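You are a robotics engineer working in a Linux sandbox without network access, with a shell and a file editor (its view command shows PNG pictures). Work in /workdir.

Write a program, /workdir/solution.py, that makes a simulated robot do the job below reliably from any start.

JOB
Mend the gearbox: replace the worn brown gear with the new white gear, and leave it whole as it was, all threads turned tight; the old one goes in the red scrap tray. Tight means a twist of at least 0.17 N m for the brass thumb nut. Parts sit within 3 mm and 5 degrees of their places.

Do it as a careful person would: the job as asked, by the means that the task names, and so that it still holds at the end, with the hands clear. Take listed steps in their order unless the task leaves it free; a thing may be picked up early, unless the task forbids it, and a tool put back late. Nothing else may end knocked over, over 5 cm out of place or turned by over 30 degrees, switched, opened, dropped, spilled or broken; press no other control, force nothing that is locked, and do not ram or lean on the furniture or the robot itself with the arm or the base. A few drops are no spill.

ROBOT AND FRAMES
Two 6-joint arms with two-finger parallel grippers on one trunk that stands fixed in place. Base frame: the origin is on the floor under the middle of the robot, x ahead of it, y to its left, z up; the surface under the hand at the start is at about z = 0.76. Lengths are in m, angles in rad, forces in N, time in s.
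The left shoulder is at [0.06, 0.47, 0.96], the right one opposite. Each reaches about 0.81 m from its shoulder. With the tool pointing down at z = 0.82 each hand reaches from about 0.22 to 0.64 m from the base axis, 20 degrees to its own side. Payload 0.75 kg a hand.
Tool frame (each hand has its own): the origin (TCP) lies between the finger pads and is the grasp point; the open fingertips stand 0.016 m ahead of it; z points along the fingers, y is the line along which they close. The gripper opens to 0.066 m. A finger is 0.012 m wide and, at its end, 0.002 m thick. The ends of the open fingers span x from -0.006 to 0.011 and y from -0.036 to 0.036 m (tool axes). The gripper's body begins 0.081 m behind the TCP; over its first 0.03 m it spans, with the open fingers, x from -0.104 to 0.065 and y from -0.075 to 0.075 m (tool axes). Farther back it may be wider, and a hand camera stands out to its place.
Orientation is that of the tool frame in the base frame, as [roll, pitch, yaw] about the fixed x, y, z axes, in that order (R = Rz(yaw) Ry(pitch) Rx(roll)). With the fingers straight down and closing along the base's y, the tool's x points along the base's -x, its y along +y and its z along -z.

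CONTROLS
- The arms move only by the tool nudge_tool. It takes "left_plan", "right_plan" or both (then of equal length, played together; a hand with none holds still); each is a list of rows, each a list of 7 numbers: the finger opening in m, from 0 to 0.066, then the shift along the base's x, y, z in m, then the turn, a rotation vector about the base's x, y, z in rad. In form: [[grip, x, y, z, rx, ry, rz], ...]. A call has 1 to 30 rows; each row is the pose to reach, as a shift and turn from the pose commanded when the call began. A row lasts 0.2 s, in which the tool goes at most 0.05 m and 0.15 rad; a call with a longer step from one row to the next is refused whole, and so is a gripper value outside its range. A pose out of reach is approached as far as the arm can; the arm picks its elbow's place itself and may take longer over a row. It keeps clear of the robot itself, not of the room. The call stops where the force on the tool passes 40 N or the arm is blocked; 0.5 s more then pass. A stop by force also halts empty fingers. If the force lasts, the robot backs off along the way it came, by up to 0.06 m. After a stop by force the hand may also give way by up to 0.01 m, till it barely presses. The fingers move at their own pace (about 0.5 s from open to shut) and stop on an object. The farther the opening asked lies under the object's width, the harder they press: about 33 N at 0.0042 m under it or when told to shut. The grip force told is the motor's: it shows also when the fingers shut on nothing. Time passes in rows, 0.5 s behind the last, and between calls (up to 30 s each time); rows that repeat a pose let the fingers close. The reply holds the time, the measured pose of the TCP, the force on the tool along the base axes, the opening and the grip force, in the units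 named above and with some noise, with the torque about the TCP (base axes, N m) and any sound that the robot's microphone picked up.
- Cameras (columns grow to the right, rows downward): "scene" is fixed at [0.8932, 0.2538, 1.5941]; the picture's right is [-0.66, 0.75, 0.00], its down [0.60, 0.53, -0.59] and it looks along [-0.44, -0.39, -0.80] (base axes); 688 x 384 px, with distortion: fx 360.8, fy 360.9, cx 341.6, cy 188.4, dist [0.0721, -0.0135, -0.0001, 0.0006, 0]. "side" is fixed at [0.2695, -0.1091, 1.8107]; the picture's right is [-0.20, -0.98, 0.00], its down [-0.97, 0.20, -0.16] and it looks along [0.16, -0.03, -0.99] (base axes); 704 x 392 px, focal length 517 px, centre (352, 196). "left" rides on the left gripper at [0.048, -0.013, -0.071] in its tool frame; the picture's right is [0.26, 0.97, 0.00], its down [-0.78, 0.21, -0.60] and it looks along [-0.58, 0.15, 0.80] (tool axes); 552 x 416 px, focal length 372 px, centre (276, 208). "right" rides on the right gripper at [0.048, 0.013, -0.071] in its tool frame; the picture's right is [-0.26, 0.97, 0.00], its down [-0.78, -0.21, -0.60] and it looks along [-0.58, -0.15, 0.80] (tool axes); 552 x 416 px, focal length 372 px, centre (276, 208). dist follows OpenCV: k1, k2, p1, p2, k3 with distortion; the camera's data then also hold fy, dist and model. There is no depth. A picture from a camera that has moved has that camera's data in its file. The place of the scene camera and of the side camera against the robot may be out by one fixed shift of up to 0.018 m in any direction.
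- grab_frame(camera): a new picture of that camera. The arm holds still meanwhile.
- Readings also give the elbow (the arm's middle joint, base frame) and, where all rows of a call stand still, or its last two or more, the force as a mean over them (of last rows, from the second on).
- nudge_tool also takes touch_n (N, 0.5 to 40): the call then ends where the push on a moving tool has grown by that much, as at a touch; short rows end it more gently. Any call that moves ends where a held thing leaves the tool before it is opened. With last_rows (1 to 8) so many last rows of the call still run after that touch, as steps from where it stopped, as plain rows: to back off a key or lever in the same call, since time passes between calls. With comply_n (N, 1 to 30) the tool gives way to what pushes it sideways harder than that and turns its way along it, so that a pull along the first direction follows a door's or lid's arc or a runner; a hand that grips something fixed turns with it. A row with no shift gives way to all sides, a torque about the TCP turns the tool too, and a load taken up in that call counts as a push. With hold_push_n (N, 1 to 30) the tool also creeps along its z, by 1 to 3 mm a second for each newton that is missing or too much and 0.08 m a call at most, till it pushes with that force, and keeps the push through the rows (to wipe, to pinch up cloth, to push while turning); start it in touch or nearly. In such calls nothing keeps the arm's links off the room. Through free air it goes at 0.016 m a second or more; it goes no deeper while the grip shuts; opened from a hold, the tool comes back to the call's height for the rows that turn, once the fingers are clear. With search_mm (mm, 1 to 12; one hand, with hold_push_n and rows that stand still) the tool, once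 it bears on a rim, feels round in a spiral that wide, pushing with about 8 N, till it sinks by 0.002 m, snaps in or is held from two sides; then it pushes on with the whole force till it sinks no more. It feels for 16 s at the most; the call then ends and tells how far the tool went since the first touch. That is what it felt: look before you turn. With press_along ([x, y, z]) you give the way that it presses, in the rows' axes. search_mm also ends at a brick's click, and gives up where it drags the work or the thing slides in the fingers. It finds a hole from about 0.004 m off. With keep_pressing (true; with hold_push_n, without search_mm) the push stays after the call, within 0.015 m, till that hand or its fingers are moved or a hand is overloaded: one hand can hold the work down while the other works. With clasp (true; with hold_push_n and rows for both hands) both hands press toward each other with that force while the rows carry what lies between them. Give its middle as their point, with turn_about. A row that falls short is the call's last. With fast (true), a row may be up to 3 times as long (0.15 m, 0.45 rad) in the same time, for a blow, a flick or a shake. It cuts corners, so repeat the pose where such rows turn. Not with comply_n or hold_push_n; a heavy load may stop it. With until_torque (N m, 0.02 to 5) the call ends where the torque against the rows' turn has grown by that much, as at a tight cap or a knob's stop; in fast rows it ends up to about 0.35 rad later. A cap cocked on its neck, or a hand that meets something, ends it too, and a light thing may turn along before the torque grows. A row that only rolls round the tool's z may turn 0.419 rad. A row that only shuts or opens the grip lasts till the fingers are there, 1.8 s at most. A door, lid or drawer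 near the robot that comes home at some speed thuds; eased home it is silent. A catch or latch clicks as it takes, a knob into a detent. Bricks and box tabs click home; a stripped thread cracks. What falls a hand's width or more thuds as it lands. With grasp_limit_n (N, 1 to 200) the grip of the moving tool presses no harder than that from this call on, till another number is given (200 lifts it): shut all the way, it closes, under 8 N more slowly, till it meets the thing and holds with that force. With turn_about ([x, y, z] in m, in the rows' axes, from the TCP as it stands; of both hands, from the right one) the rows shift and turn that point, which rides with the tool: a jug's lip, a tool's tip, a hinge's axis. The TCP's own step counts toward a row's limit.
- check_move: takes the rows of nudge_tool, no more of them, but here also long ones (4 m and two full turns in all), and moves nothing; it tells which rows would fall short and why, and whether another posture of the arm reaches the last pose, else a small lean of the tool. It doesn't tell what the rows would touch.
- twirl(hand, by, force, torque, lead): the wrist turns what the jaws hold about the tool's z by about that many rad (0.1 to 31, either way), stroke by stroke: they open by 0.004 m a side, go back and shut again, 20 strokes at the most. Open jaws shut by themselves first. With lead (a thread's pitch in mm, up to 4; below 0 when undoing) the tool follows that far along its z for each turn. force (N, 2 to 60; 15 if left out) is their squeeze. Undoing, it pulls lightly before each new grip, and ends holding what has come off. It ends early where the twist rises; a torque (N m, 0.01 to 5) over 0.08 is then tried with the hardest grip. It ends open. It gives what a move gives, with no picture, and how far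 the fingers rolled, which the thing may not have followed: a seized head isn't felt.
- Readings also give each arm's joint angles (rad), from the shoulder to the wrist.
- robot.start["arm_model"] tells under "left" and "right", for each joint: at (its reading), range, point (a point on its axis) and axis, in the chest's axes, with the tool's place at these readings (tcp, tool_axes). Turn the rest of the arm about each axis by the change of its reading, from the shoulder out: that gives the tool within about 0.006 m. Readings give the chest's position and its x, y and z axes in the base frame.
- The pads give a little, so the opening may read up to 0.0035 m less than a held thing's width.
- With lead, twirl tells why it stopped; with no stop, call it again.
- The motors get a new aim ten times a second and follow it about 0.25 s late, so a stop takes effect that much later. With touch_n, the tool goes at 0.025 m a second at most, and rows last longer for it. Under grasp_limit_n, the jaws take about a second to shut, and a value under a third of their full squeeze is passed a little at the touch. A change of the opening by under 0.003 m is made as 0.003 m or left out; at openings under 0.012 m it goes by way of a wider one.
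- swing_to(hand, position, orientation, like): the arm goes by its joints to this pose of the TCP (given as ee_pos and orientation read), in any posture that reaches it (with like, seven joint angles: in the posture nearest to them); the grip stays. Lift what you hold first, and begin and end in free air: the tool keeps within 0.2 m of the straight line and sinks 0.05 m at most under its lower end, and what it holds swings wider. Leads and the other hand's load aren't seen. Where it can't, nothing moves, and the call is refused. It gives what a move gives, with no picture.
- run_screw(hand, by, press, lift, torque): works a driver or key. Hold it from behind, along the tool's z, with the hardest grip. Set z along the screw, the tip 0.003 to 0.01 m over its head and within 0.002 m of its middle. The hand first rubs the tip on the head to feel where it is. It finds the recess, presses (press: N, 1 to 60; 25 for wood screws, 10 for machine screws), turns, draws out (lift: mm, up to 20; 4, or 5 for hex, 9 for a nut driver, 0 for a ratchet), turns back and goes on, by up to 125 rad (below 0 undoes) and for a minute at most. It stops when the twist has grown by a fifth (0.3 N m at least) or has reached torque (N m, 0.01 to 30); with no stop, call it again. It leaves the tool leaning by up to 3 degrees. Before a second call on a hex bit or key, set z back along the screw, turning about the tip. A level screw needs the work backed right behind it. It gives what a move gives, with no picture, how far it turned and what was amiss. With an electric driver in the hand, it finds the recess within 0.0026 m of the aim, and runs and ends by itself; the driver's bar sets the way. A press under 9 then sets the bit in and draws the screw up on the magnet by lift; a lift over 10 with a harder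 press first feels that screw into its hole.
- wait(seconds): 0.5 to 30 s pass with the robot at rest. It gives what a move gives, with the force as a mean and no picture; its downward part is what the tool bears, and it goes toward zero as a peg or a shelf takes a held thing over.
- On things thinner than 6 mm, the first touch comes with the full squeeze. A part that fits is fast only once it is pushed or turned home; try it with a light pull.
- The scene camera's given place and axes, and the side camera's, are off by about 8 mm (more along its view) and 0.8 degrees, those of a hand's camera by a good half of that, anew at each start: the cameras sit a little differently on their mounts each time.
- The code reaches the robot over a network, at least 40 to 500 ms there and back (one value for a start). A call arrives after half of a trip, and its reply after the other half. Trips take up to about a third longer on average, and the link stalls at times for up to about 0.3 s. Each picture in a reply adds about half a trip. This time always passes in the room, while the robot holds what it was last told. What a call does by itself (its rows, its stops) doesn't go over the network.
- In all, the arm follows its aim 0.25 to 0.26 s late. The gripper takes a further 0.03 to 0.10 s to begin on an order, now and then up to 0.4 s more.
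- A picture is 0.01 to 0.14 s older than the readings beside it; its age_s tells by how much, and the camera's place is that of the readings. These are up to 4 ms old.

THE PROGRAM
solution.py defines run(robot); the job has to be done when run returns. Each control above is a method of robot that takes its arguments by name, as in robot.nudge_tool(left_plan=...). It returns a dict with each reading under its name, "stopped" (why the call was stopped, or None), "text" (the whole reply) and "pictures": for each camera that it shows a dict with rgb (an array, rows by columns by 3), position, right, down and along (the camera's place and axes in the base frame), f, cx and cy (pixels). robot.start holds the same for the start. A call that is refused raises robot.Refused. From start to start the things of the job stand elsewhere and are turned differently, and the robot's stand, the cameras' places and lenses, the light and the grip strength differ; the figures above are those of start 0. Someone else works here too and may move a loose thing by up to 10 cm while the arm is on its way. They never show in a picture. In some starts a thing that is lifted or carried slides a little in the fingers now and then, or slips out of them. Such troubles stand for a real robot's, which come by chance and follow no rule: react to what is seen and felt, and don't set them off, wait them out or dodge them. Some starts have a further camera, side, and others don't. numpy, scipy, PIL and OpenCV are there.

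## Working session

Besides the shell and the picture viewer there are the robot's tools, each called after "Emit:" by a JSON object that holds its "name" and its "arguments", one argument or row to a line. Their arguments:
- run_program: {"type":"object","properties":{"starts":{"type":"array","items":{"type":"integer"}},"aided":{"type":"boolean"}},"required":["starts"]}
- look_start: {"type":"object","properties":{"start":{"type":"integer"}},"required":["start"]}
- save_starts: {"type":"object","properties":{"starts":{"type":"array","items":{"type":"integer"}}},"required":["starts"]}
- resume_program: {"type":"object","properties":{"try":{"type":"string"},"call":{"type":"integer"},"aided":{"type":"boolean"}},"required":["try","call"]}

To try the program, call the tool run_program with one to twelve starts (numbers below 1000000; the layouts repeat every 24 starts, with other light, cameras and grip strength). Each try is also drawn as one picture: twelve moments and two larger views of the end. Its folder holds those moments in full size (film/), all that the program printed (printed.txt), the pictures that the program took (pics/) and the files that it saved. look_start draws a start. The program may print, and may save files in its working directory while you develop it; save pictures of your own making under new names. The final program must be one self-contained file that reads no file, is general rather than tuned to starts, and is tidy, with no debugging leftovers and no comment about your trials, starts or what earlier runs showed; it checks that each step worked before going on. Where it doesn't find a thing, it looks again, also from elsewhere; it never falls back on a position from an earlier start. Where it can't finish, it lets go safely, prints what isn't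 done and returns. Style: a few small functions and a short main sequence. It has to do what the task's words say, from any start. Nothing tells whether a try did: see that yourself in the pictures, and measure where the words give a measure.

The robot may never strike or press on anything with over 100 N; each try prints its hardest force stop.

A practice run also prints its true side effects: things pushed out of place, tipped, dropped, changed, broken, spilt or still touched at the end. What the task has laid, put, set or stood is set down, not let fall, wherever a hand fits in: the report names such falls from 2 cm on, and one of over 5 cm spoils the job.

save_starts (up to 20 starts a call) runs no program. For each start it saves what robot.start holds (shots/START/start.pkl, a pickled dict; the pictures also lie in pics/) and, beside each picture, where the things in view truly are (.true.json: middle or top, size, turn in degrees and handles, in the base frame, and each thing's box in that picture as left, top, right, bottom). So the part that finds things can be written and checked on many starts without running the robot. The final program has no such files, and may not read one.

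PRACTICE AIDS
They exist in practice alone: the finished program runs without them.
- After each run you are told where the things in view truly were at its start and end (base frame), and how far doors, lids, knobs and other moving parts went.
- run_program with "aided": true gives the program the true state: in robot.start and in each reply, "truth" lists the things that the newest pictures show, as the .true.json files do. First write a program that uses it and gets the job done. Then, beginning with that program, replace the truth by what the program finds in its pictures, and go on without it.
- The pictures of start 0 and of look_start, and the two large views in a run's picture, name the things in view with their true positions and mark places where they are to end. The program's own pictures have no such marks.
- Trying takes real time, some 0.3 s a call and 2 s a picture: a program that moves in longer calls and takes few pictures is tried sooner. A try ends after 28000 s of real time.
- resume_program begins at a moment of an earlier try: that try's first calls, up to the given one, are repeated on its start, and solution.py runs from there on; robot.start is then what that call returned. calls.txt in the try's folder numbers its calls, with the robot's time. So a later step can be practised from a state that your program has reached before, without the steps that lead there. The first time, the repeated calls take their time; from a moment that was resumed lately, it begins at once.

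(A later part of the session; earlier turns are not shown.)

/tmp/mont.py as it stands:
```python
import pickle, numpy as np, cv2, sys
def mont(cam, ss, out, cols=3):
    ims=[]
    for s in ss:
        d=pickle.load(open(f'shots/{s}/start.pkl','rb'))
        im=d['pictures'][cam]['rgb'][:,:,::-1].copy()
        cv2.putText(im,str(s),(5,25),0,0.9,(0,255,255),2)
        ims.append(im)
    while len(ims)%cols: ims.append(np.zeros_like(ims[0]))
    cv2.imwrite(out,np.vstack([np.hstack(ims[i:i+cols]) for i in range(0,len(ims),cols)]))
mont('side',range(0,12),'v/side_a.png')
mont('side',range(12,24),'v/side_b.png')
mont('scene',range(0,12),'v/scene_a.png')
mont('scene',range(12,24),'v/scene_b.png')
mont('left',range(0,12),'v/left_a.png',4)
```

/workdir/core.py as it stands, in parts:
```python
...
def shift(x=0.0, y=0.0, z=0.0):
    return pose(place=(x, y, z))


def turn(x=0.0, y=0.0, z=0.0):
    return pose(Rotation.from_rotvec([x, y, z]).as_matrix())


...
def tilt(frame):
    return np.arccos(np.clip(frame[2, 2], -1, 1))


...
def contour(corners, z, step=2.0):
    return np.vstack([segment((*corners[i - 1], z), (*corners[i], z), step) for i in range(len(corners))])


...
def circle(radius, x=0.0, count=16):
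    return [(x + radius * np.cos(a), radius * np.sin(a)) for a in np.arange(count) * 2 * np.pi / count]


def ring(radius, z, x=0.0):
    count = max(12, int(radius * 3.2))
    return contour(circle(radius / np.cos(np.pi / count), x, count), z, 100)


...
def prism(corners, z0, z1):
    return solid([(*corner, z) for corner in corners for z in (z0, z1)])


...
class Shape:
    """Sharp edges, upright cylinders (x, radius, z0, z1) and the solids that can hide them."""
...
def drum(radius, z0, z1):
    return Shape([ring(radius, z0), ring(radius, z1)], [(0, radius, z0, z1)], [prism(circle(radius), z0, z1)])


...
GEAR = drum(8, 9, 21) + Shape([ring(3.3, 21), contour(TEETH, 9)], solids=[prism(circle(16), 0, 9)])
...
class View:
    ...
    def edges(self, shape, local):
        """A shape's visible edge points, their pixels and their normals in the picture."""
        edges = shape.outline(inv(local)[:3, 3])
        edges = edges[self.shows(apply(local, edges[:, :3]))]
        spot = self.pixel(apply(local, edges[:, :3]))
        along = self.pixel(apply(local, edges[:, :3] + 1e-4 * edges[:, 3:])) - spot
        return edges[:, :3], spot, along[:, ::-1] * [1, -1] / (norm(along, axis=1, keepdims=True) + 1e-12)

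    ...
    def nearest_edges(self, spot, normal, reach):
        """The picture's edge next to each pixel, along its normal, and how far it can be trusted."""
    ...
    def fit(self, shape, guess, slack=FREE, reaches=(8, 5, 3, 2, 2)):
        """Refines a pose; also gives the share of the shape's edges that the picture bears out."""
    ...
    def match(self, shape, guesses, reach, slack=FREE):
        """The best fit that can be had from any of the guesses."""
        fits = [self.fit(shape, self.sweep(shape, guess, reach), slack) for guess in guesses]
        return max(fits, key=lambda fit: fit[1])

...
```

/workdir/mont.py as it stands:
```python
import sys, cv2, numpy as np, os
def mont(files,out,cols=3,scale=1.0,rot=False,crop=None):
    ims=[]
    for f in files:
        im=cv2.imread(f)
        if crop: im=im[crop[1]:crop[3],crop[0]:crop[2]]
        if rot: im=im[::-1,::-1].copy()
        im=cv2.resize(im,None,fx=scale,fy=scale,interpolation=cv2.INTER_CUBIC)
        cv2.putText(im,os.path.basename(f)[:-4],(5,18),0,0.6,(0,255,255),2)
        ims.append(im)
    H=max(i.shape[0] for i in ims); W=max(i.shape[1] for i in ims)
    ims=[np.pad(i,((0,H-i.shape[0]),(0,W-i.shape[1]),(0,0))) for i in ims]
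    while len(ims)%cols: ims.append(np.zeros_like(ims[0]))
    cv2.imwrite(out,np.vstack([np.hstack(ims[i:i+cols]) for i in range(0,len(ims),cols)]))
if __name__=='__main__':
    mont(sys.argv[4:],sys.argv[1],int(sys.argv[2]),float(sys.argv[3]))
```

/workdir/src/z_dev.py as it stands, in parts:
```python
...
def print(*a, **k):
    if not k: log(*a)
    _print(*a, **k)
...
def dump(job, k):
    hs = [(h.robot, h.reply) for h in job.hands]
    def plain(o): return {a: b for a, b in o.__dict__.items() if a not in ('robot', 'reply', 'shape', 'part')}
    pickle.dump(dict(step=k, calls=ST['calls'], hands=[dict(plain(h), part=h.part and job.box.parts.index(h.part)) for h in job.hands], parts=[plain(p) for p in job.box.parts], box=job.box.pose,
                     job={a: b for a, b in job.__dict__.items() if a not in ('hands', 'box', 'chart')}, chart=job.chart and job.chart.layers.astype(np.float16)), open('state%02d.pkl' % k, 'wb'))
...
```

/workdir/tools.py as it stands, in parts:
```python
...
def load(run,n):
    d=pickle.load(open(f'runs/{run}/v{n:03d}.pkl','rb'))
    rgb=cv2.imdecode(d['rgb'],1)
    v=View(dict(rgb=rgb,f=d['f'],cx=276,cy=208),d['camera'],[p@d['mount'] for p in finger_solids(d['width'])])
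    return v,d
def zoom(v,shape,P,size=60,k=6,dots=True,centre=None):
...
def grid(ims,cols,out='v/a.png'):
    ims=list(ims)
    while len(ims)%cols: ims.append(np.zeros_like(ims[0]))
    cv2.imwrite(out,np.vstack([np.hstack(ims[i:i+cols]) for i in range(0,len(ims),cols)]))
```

View /workdir/v/a.png

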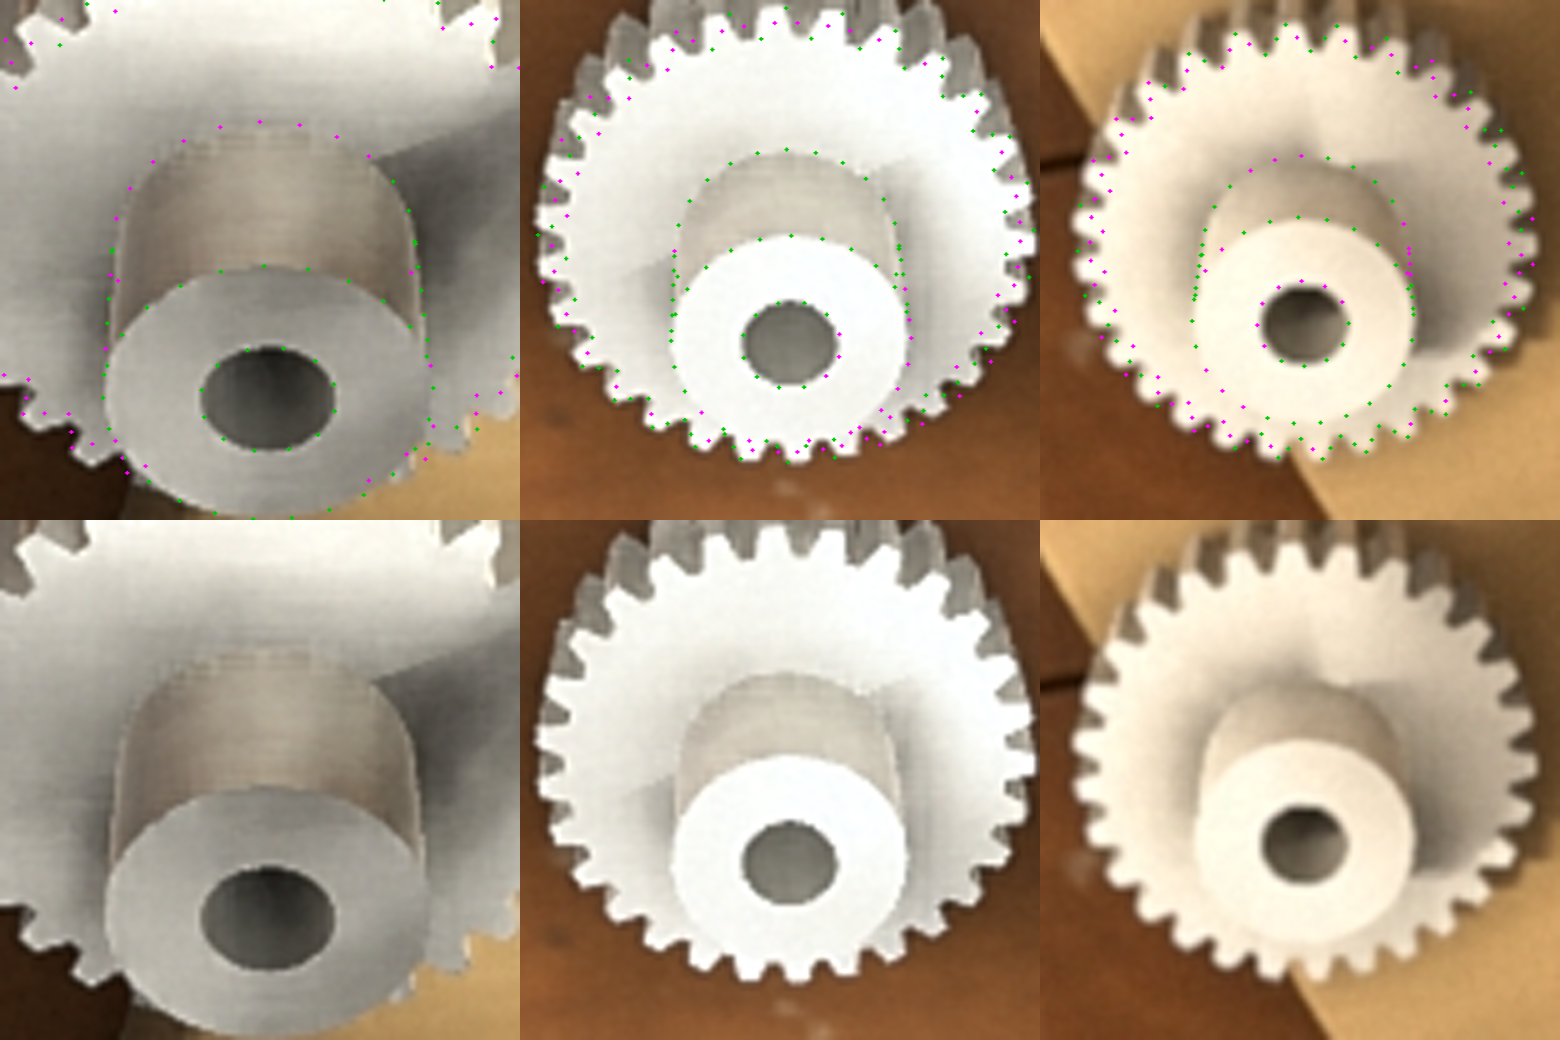

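```bash
cd /workdir && cat > /tmp/g2.py <<'E'
import sys; sys.path.insert(0,'/workdir')
from tools import *
def gear(n=28,tip=17.6,root=15.2,a=.28,b=.14,hub=8,disc=9,top=21,bore=3.2):
    T=[(r*np.cos(t),r*np.sin(t)) for k in range(n) for r,t in zip((root,tip,tip,root),2*np.pi/n*(k+np.array([-a,-b,b,a])))]
    return drum(hub,disc,top)+Shape([ring(bore,top),contour(T,disc)],solids=[prism(circle(15),0,disc)])
data=[]
for run,n,g in (('018_start0',62,None),('018_start0',60,None),('018_start0',65,shift(.4152,-.4028,.7596)),('018_start1',39,shift(.470,.2849,.7675))):
    v,d=load(run,n)
    gs=[g@turn(z=a) for a in (0,.07,.14)] if g is not None else [shift(.4595,.0145,.7646)@turn(.44*np.cos(a),.44*np.sin(a))@turn(z=b) for a in np.arange(16)*np.pi/8 for b in (0,.07,.14)]
    data.append([v,v.match(GEAR,gs,12)[0]])
for n in range(25,33):
    G=gear(n); print(n,[round(max(v.fit(G,P@turn(z=a),reaches=(3,2,2))[1] for a in np.arange(6)*.04),2) for v,P in data])
pickle.dump([P for v,P in data],open('/tmp/gp.pkl','wb'))
E
python /tmp/g2.py
```

```text
25 [np.float64(0.53), np.float64(0.58), np.float64(0.52), np.float64(0.53)]
26 [np.float64(0.53), np.float64(0.58), np.float64(0.51), np.float64(0.51)]
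27 [np.float64(0.52), np.float64(0.57), np.float64(0.56), np.float64(0.53)]
28 [np.float64(0.62), np.float64(0.7), np.float64(0.69), np.float64(0.64)]
29 [np.float64(0.52), np.float64(0.57), np.float64(0.55), np.float64(0.55)]
30 [np.float64(0.5), np.float64(0.53), np.float64(0.52), np.float64(0.5)]
31 [np.float64(0.51), np.float64(0.52), np.float64(0.5), np.float64(0.5)]
32 [np.float64(0.51), np.float64(0.53), np.float64(0.48), np.float64(0.49)]
```

```bash
cd /workdir && cat >> /tmp/g2.py <<'E'
p=dict(tip=17.6,root=15.2,a=.28,b=.14,hub=8,disc=9,top=21,bore=3.2)
G=gear(**p)
for x in data: x[1]=max((x[0].fit(G,x[1]@turn(z=a),reaches=(3,2,2)) for a in np.arange(6)*.04),key=lambda f:f[1])[0]
def score(p):
    G=gear(**p); tot=0
    for v,P in data:
        Q,s=v.fit(G,P,reaches=(3,2,2))
        pts,spot,normal=v.edges(G,inv(v.camera)@Q); found,trust=v.nearest_edges(spot,normal,2)
        tot+=np.mean(np.exp(-(((found-spot)*normal).sum(1)/.6)**2)*trust)
    return tot/len(data)
best=score(p)
for it in range(4):
    for k,st in dict(root=.2,a=.03,b=.03,hub=.1,top=.3,bore=.08).items():
        for sg in (1,-1):
            while True:
                q=dict(p); q[k]+=sg*st/(1+it); s=score(q)
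                if s>best: best,p=s,q
                else: break
    print(best,p)
G=gear(**p); ims=[]
for v,P in data:
    Q,s=v.fit(G,P); print(s,Q[:3,3]*1000,np.degrees(tilt(Q))); ims.append(zoom(v,G,Q,90,4))
grid(ims,2)
E
python /tmp/g2.py | tail -8
```

```text
0.572993876630749 {'tip': 17.6, 'root': 15.599999999999998, 'a': 0.28, 'b': 0.14, 'hub': 8, 'disc': 9, 'top': 21, 'bore': 3.2}
0.573737659367904 {'tip': 17.6, 'root': 15.599999999999998, 'a': 0.28, 'b': 0.14, 'hub': 8.05, 'disc': 9, 'top': 21, 'bore': 3.2}
0.5746882845946347 {'tip': 17.6, 'root': 15.666666666666664, 'a': 0.28, 'b': 0.14, 'hub': 8.016666666666667, 'disc': 9, 'top': 21, 'bore': 3.2}
0.5778816548389781 {'tip': 17.6, 'root': 15.666666666666664, 'a': 0.28, 'b': 0.14750000000000002, 'hub': 7.991666666666667, 'disc': 9, 'top': 21, 'bore': 3.2}
0.6325301204819277 [460.04  15.7  763.62] 25.659545254624863
0.6833333333333333 [459.75  15.22 763.95] 25.59537007826661
0.6833333333333333 [ 416.56 -402.84  756.87] 0.14643382837138805
0.65 [471.57 285.26 765.68] 0.012662454355819355
```

View /workdir/v/a.png

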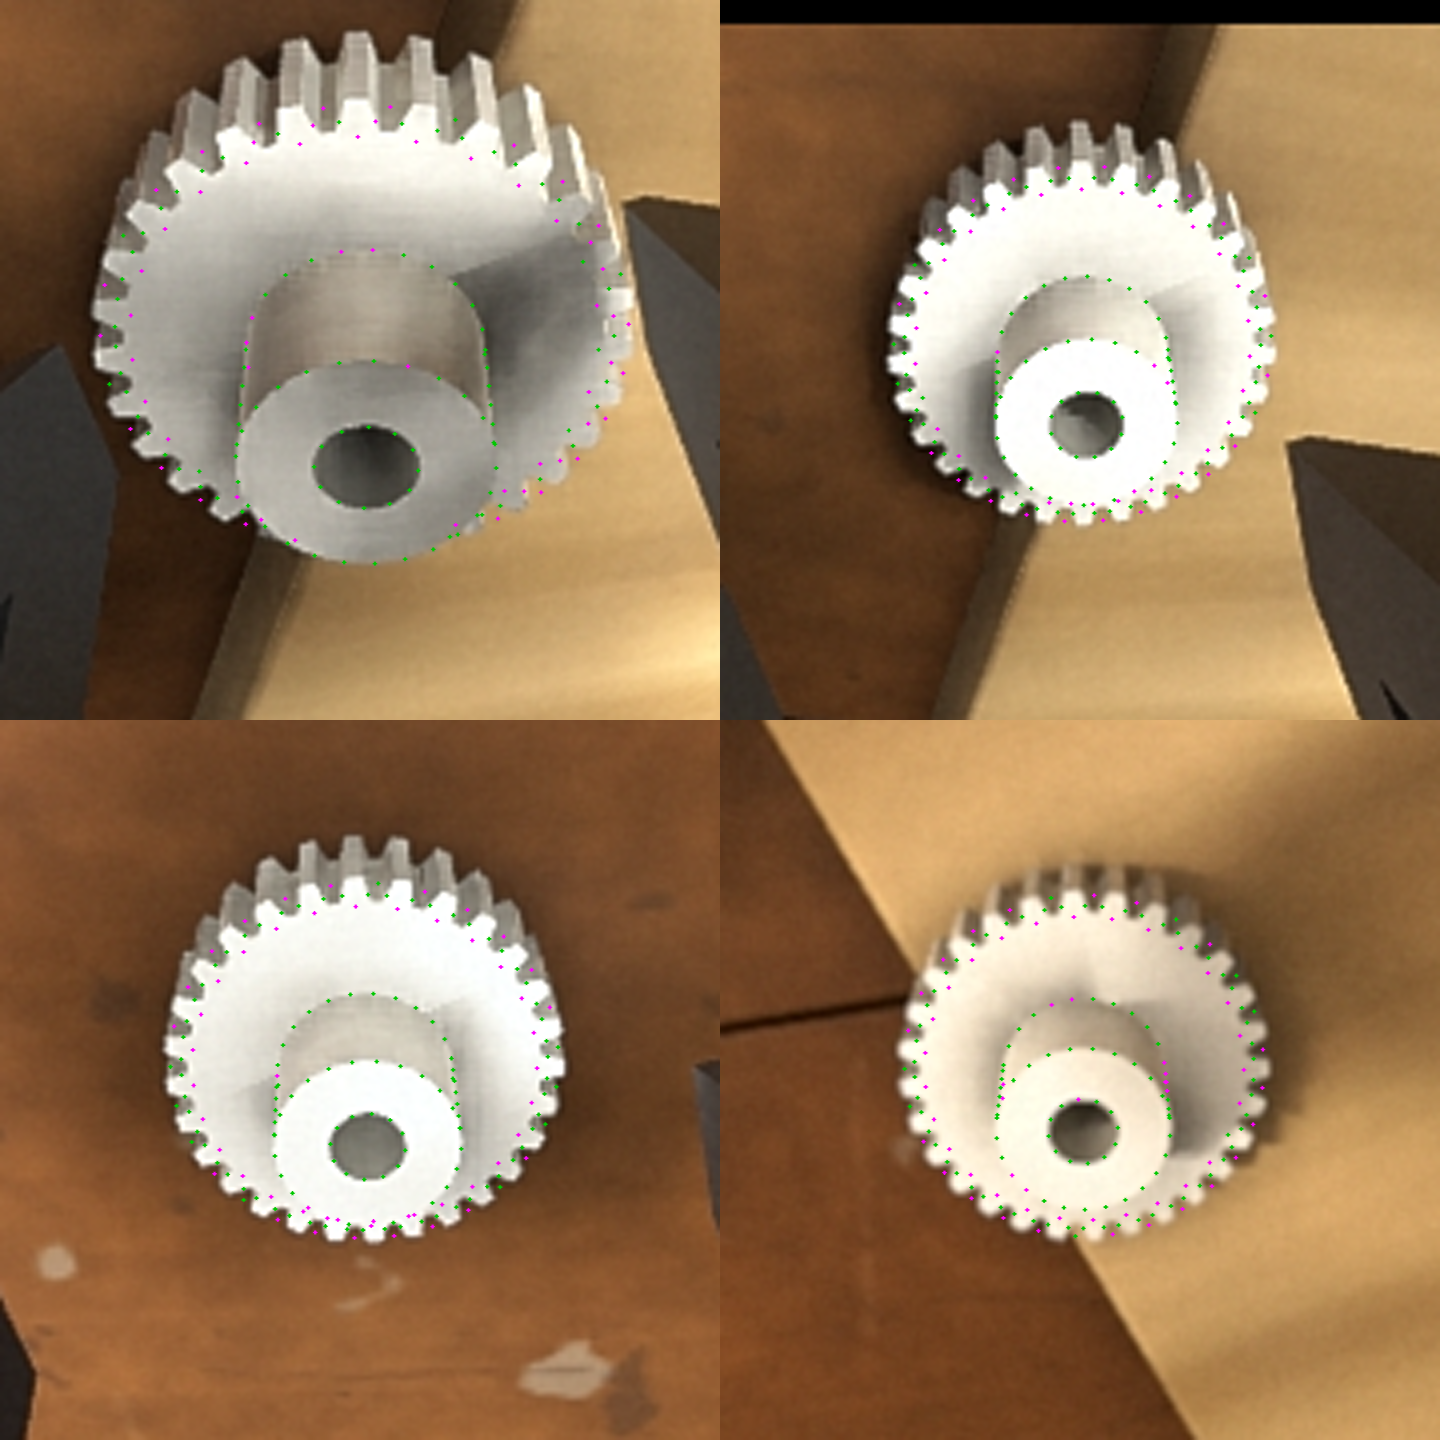

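```bash
cd /workdir && sed -i 's/^def score(p):/for x in data: x[1]=x[1]@turn(z=np.pi\/28)\np["root"]=15.4\ndef score(p):/' /tmp/g2.py && sed -i 's/dict(root=.2,/dict(tip=.1,root=.2,/' /tmp/g2.py && python /tmp/g2.py | tail -6
```

```text
0.5586347255486728 {'tip': 18.050000000000008, 'root': 15.4, 'a': 0.235, 'b': 0.14, 'hub': 8, 'disc': 9, 'top': 21, 'bore': 3.2}
0.5587134232091359 {'tip': 18.050000000000008, 'root': 15.35, 'a': 0.235, 'b': 0.14, 'hub': 8, 'disc': 9, 'top': 21, 'bore': 3.2}
0.6272189349112426 [460.06  15.53 763.61] 25.21467325903381
0.6222222222222222 [459.79  15.19 763.91] 25.452579716486998
0.6132596685082873 [ 416.39 -402.85  757.17] 0.1450481726659517
0.5944444444444444 [471.45 285.19 765.87] 0.33645634210405434
```

View /workdir/v/a.png

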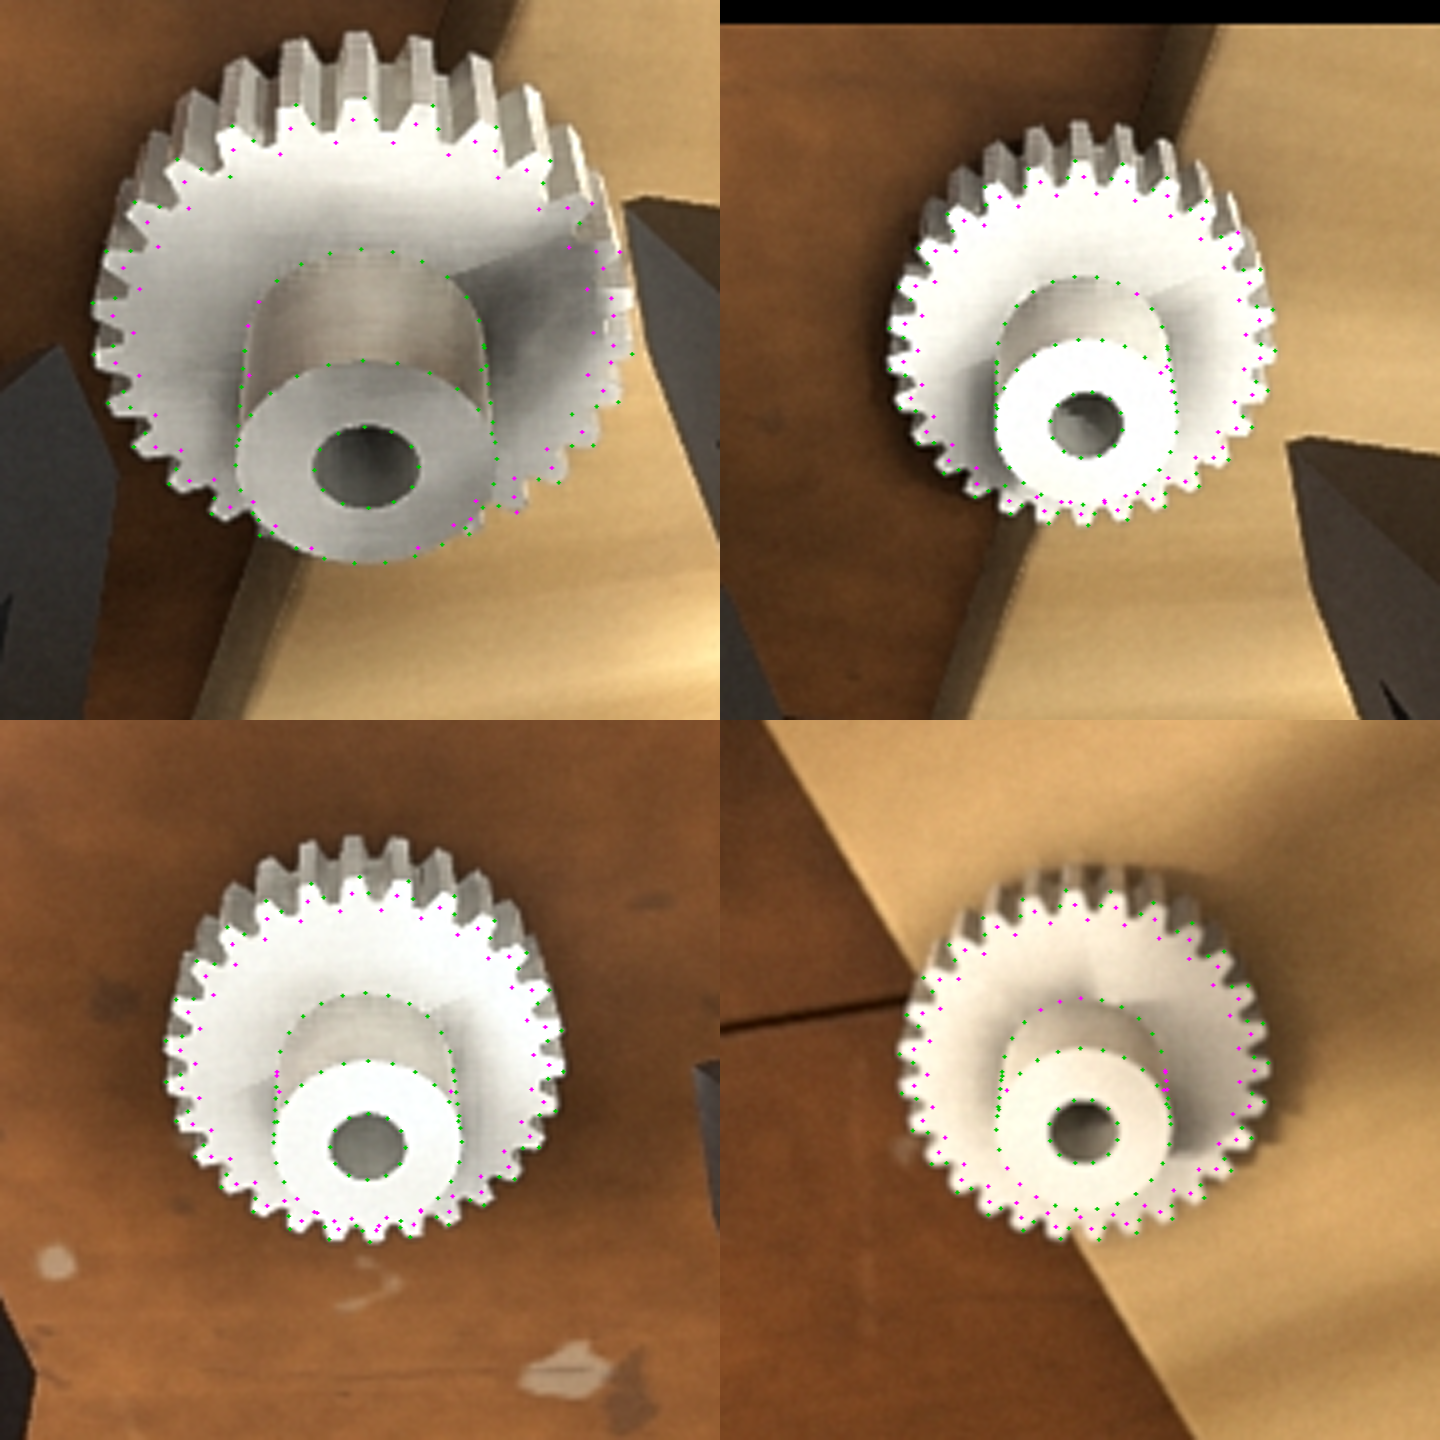

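```bash
cd /workdir && cat > /tmp/g3.py <<'E'
import sys; sys.path.insert(0,'/workdir')
from tools import *
def gear(n=28,tip=18,root=16,a=.28,b=.16,hub=8,disc=9,top=21,bore=3.2):
    T=[(r*np.cos(t),r*np.sin(t)) for k in range(n) for r,t in zip((root,tip,tip,root),2*np.pi/n*(k+np.array([-a,-b,b,a])))]
    return drum(hub,disc,top)+Shape([ring(bore,top),contour(T,disc)],solids=[prism(circle(15),0,disc)])
Ps=pickle.load(open('/tmp/gp.pkl','rb'))
data=[[load(r,n)[0],P] for (r,n),P in zip((('018_start0',62),('018_start0',60),('018_start0',65),('018_start1',39)),Ps)]
p=dict(tip=18,root=16,a=.28,b=.16,hub=8,disc=9,top=21,bore=3.2)
G=gear(**p)
for x in data:
    fits=[x[0].fit(G,x[1]@turn(z=a),reaches=(3,2,2)) for a in np.arange(12)*.2244/12]
    print(np.array([f[1] for f in fits])); x[1]=max(fits,key=lambda f:f[1])[0]
def score(p):
    G=gear(**p); tot=0
    for v,P in data:
        Q,s=v.fit(G,P,reaches=(2,2,2))
        pts,spot,normal=v.edges(G,inv(v.camera)@Q); found,trust=v.nearest_edges(spot,normal,2)
        tot+=np.mean(np.exp(-(((found-spot)*normal).sum(1)/.6)**2)*trust)
    return tot/len(data)
best=score(p)
for it in range(3):
    for k,st in dict(tip=.1,root=.2,a=.03,b=.03,top=.3,bore=.08).items():
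        for sg in (1,-1):
            while True:
                q=dict(p); q[k]+=sg*st/(1+it); s=score(q)
                if s>best: best,p=s,q
                else: break
    print(best,p)
G=gear(**p); ims=[]
for v,P in data:
    Q,s=v.fit(G,P,reaches=(2,2)); print(s,Q[:3,3]*1000,np.degrees(tilt(Q)), v.fit(G,P)[1]); ims.append(zoom(v,G,Q,90,4))
grid(ims[:2],2)
E
python /tmp/g3.py
```

```text
[0.73 0.76 0.8  0.75 0.74 0.73 0.54 0.65 0.65 0.66 0.66 0.63]
[0.83 0.66 0.66 0.67 0.66 0.66 0.82 0.89 0.85 0.85 0.83 0.83]
[0.85 0.86 0.86 0.87 0.86 0.87 0.66 0.66 0.66 0.66 0.66 0.64]
[0.74 0.73 0.73 0.62 0.63 0.63 0.63 0.62 0.63 0.71 0.72 0.72]
0.7898896465252983 {'tip': 18, 'root': 16, 'a': 0.40000000000000013, 'b': 0.16, 'hub': 8, 'disc': 9, 'top': 21, 'bore': 3.12}
0.7961522574691338 {'tip': 17.95, 'root': 16, 'a': 0.40000000000000013, 'b': 0.16, 'hub': 8, 'disc': 9, 'top': 20.85, 'bore': 3.16}
0.7961769641948071 {'tip': 17.95, 'root': 16.066666666666666, 'a': 0.40000000000000013, 'b': 0.16, 'hub': 8, 'disc': 9, 'top': 20.85, 'bore': 3.16}
0.8373493975903614 [459.97  15.29 763.86] 25.146592282423555 0.8253012048192772
0.9106145251396648 [459.54  14.51 764.61] 25.20767718505983 0.9162011173184358
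0.9162011173184358 [ 416.   -402.83  757.9 ] 0.17205798407834305 0.9162011173184358
0.8876404494382022 [470.79 285.36 767.39] 0.3440750478450637 0.8876404494382022
```

View /workdir/v/a.png

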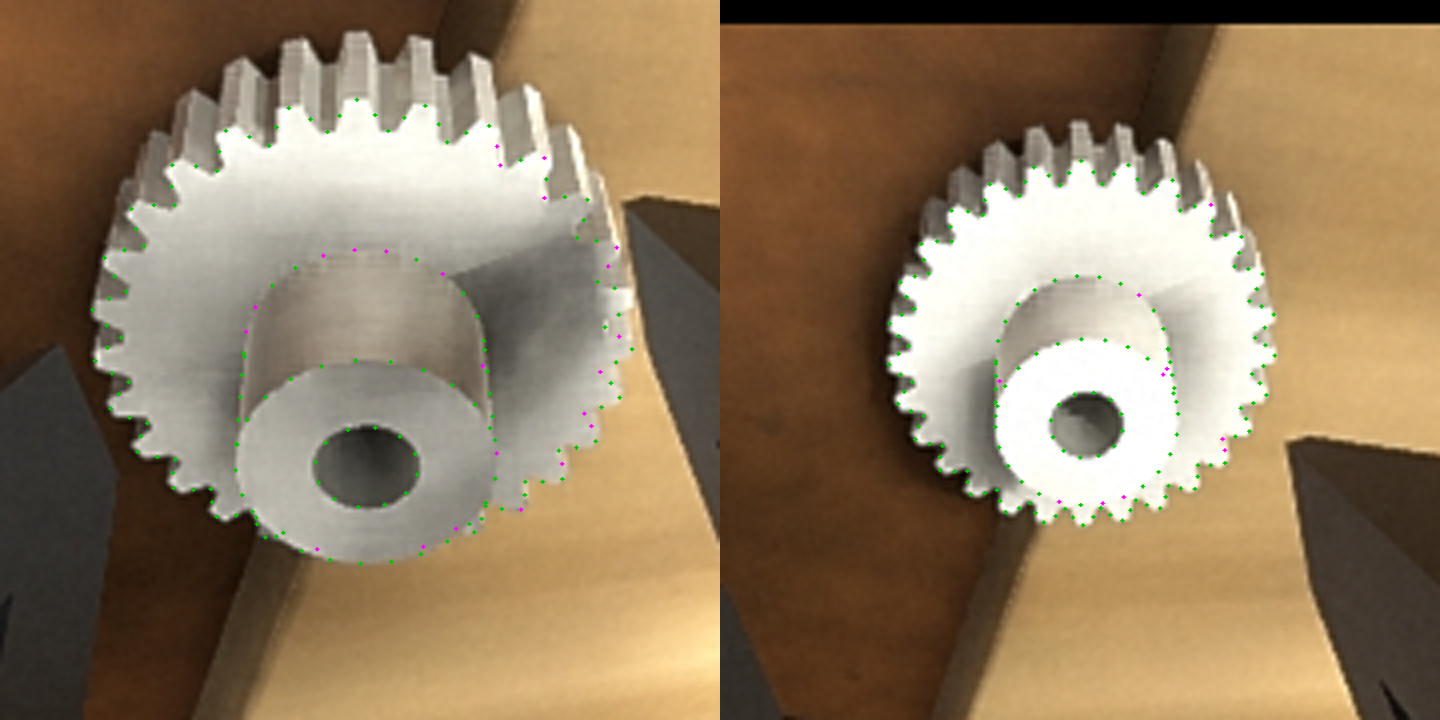

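```bash
cd /workdir && python mont.py v/a.png 1 2.0 runs/018_start0/chart.png runs/018_start1/chart.png runs/018_start2/chart.png runs/018_start3/chart.png
```

```text
(no output)
```

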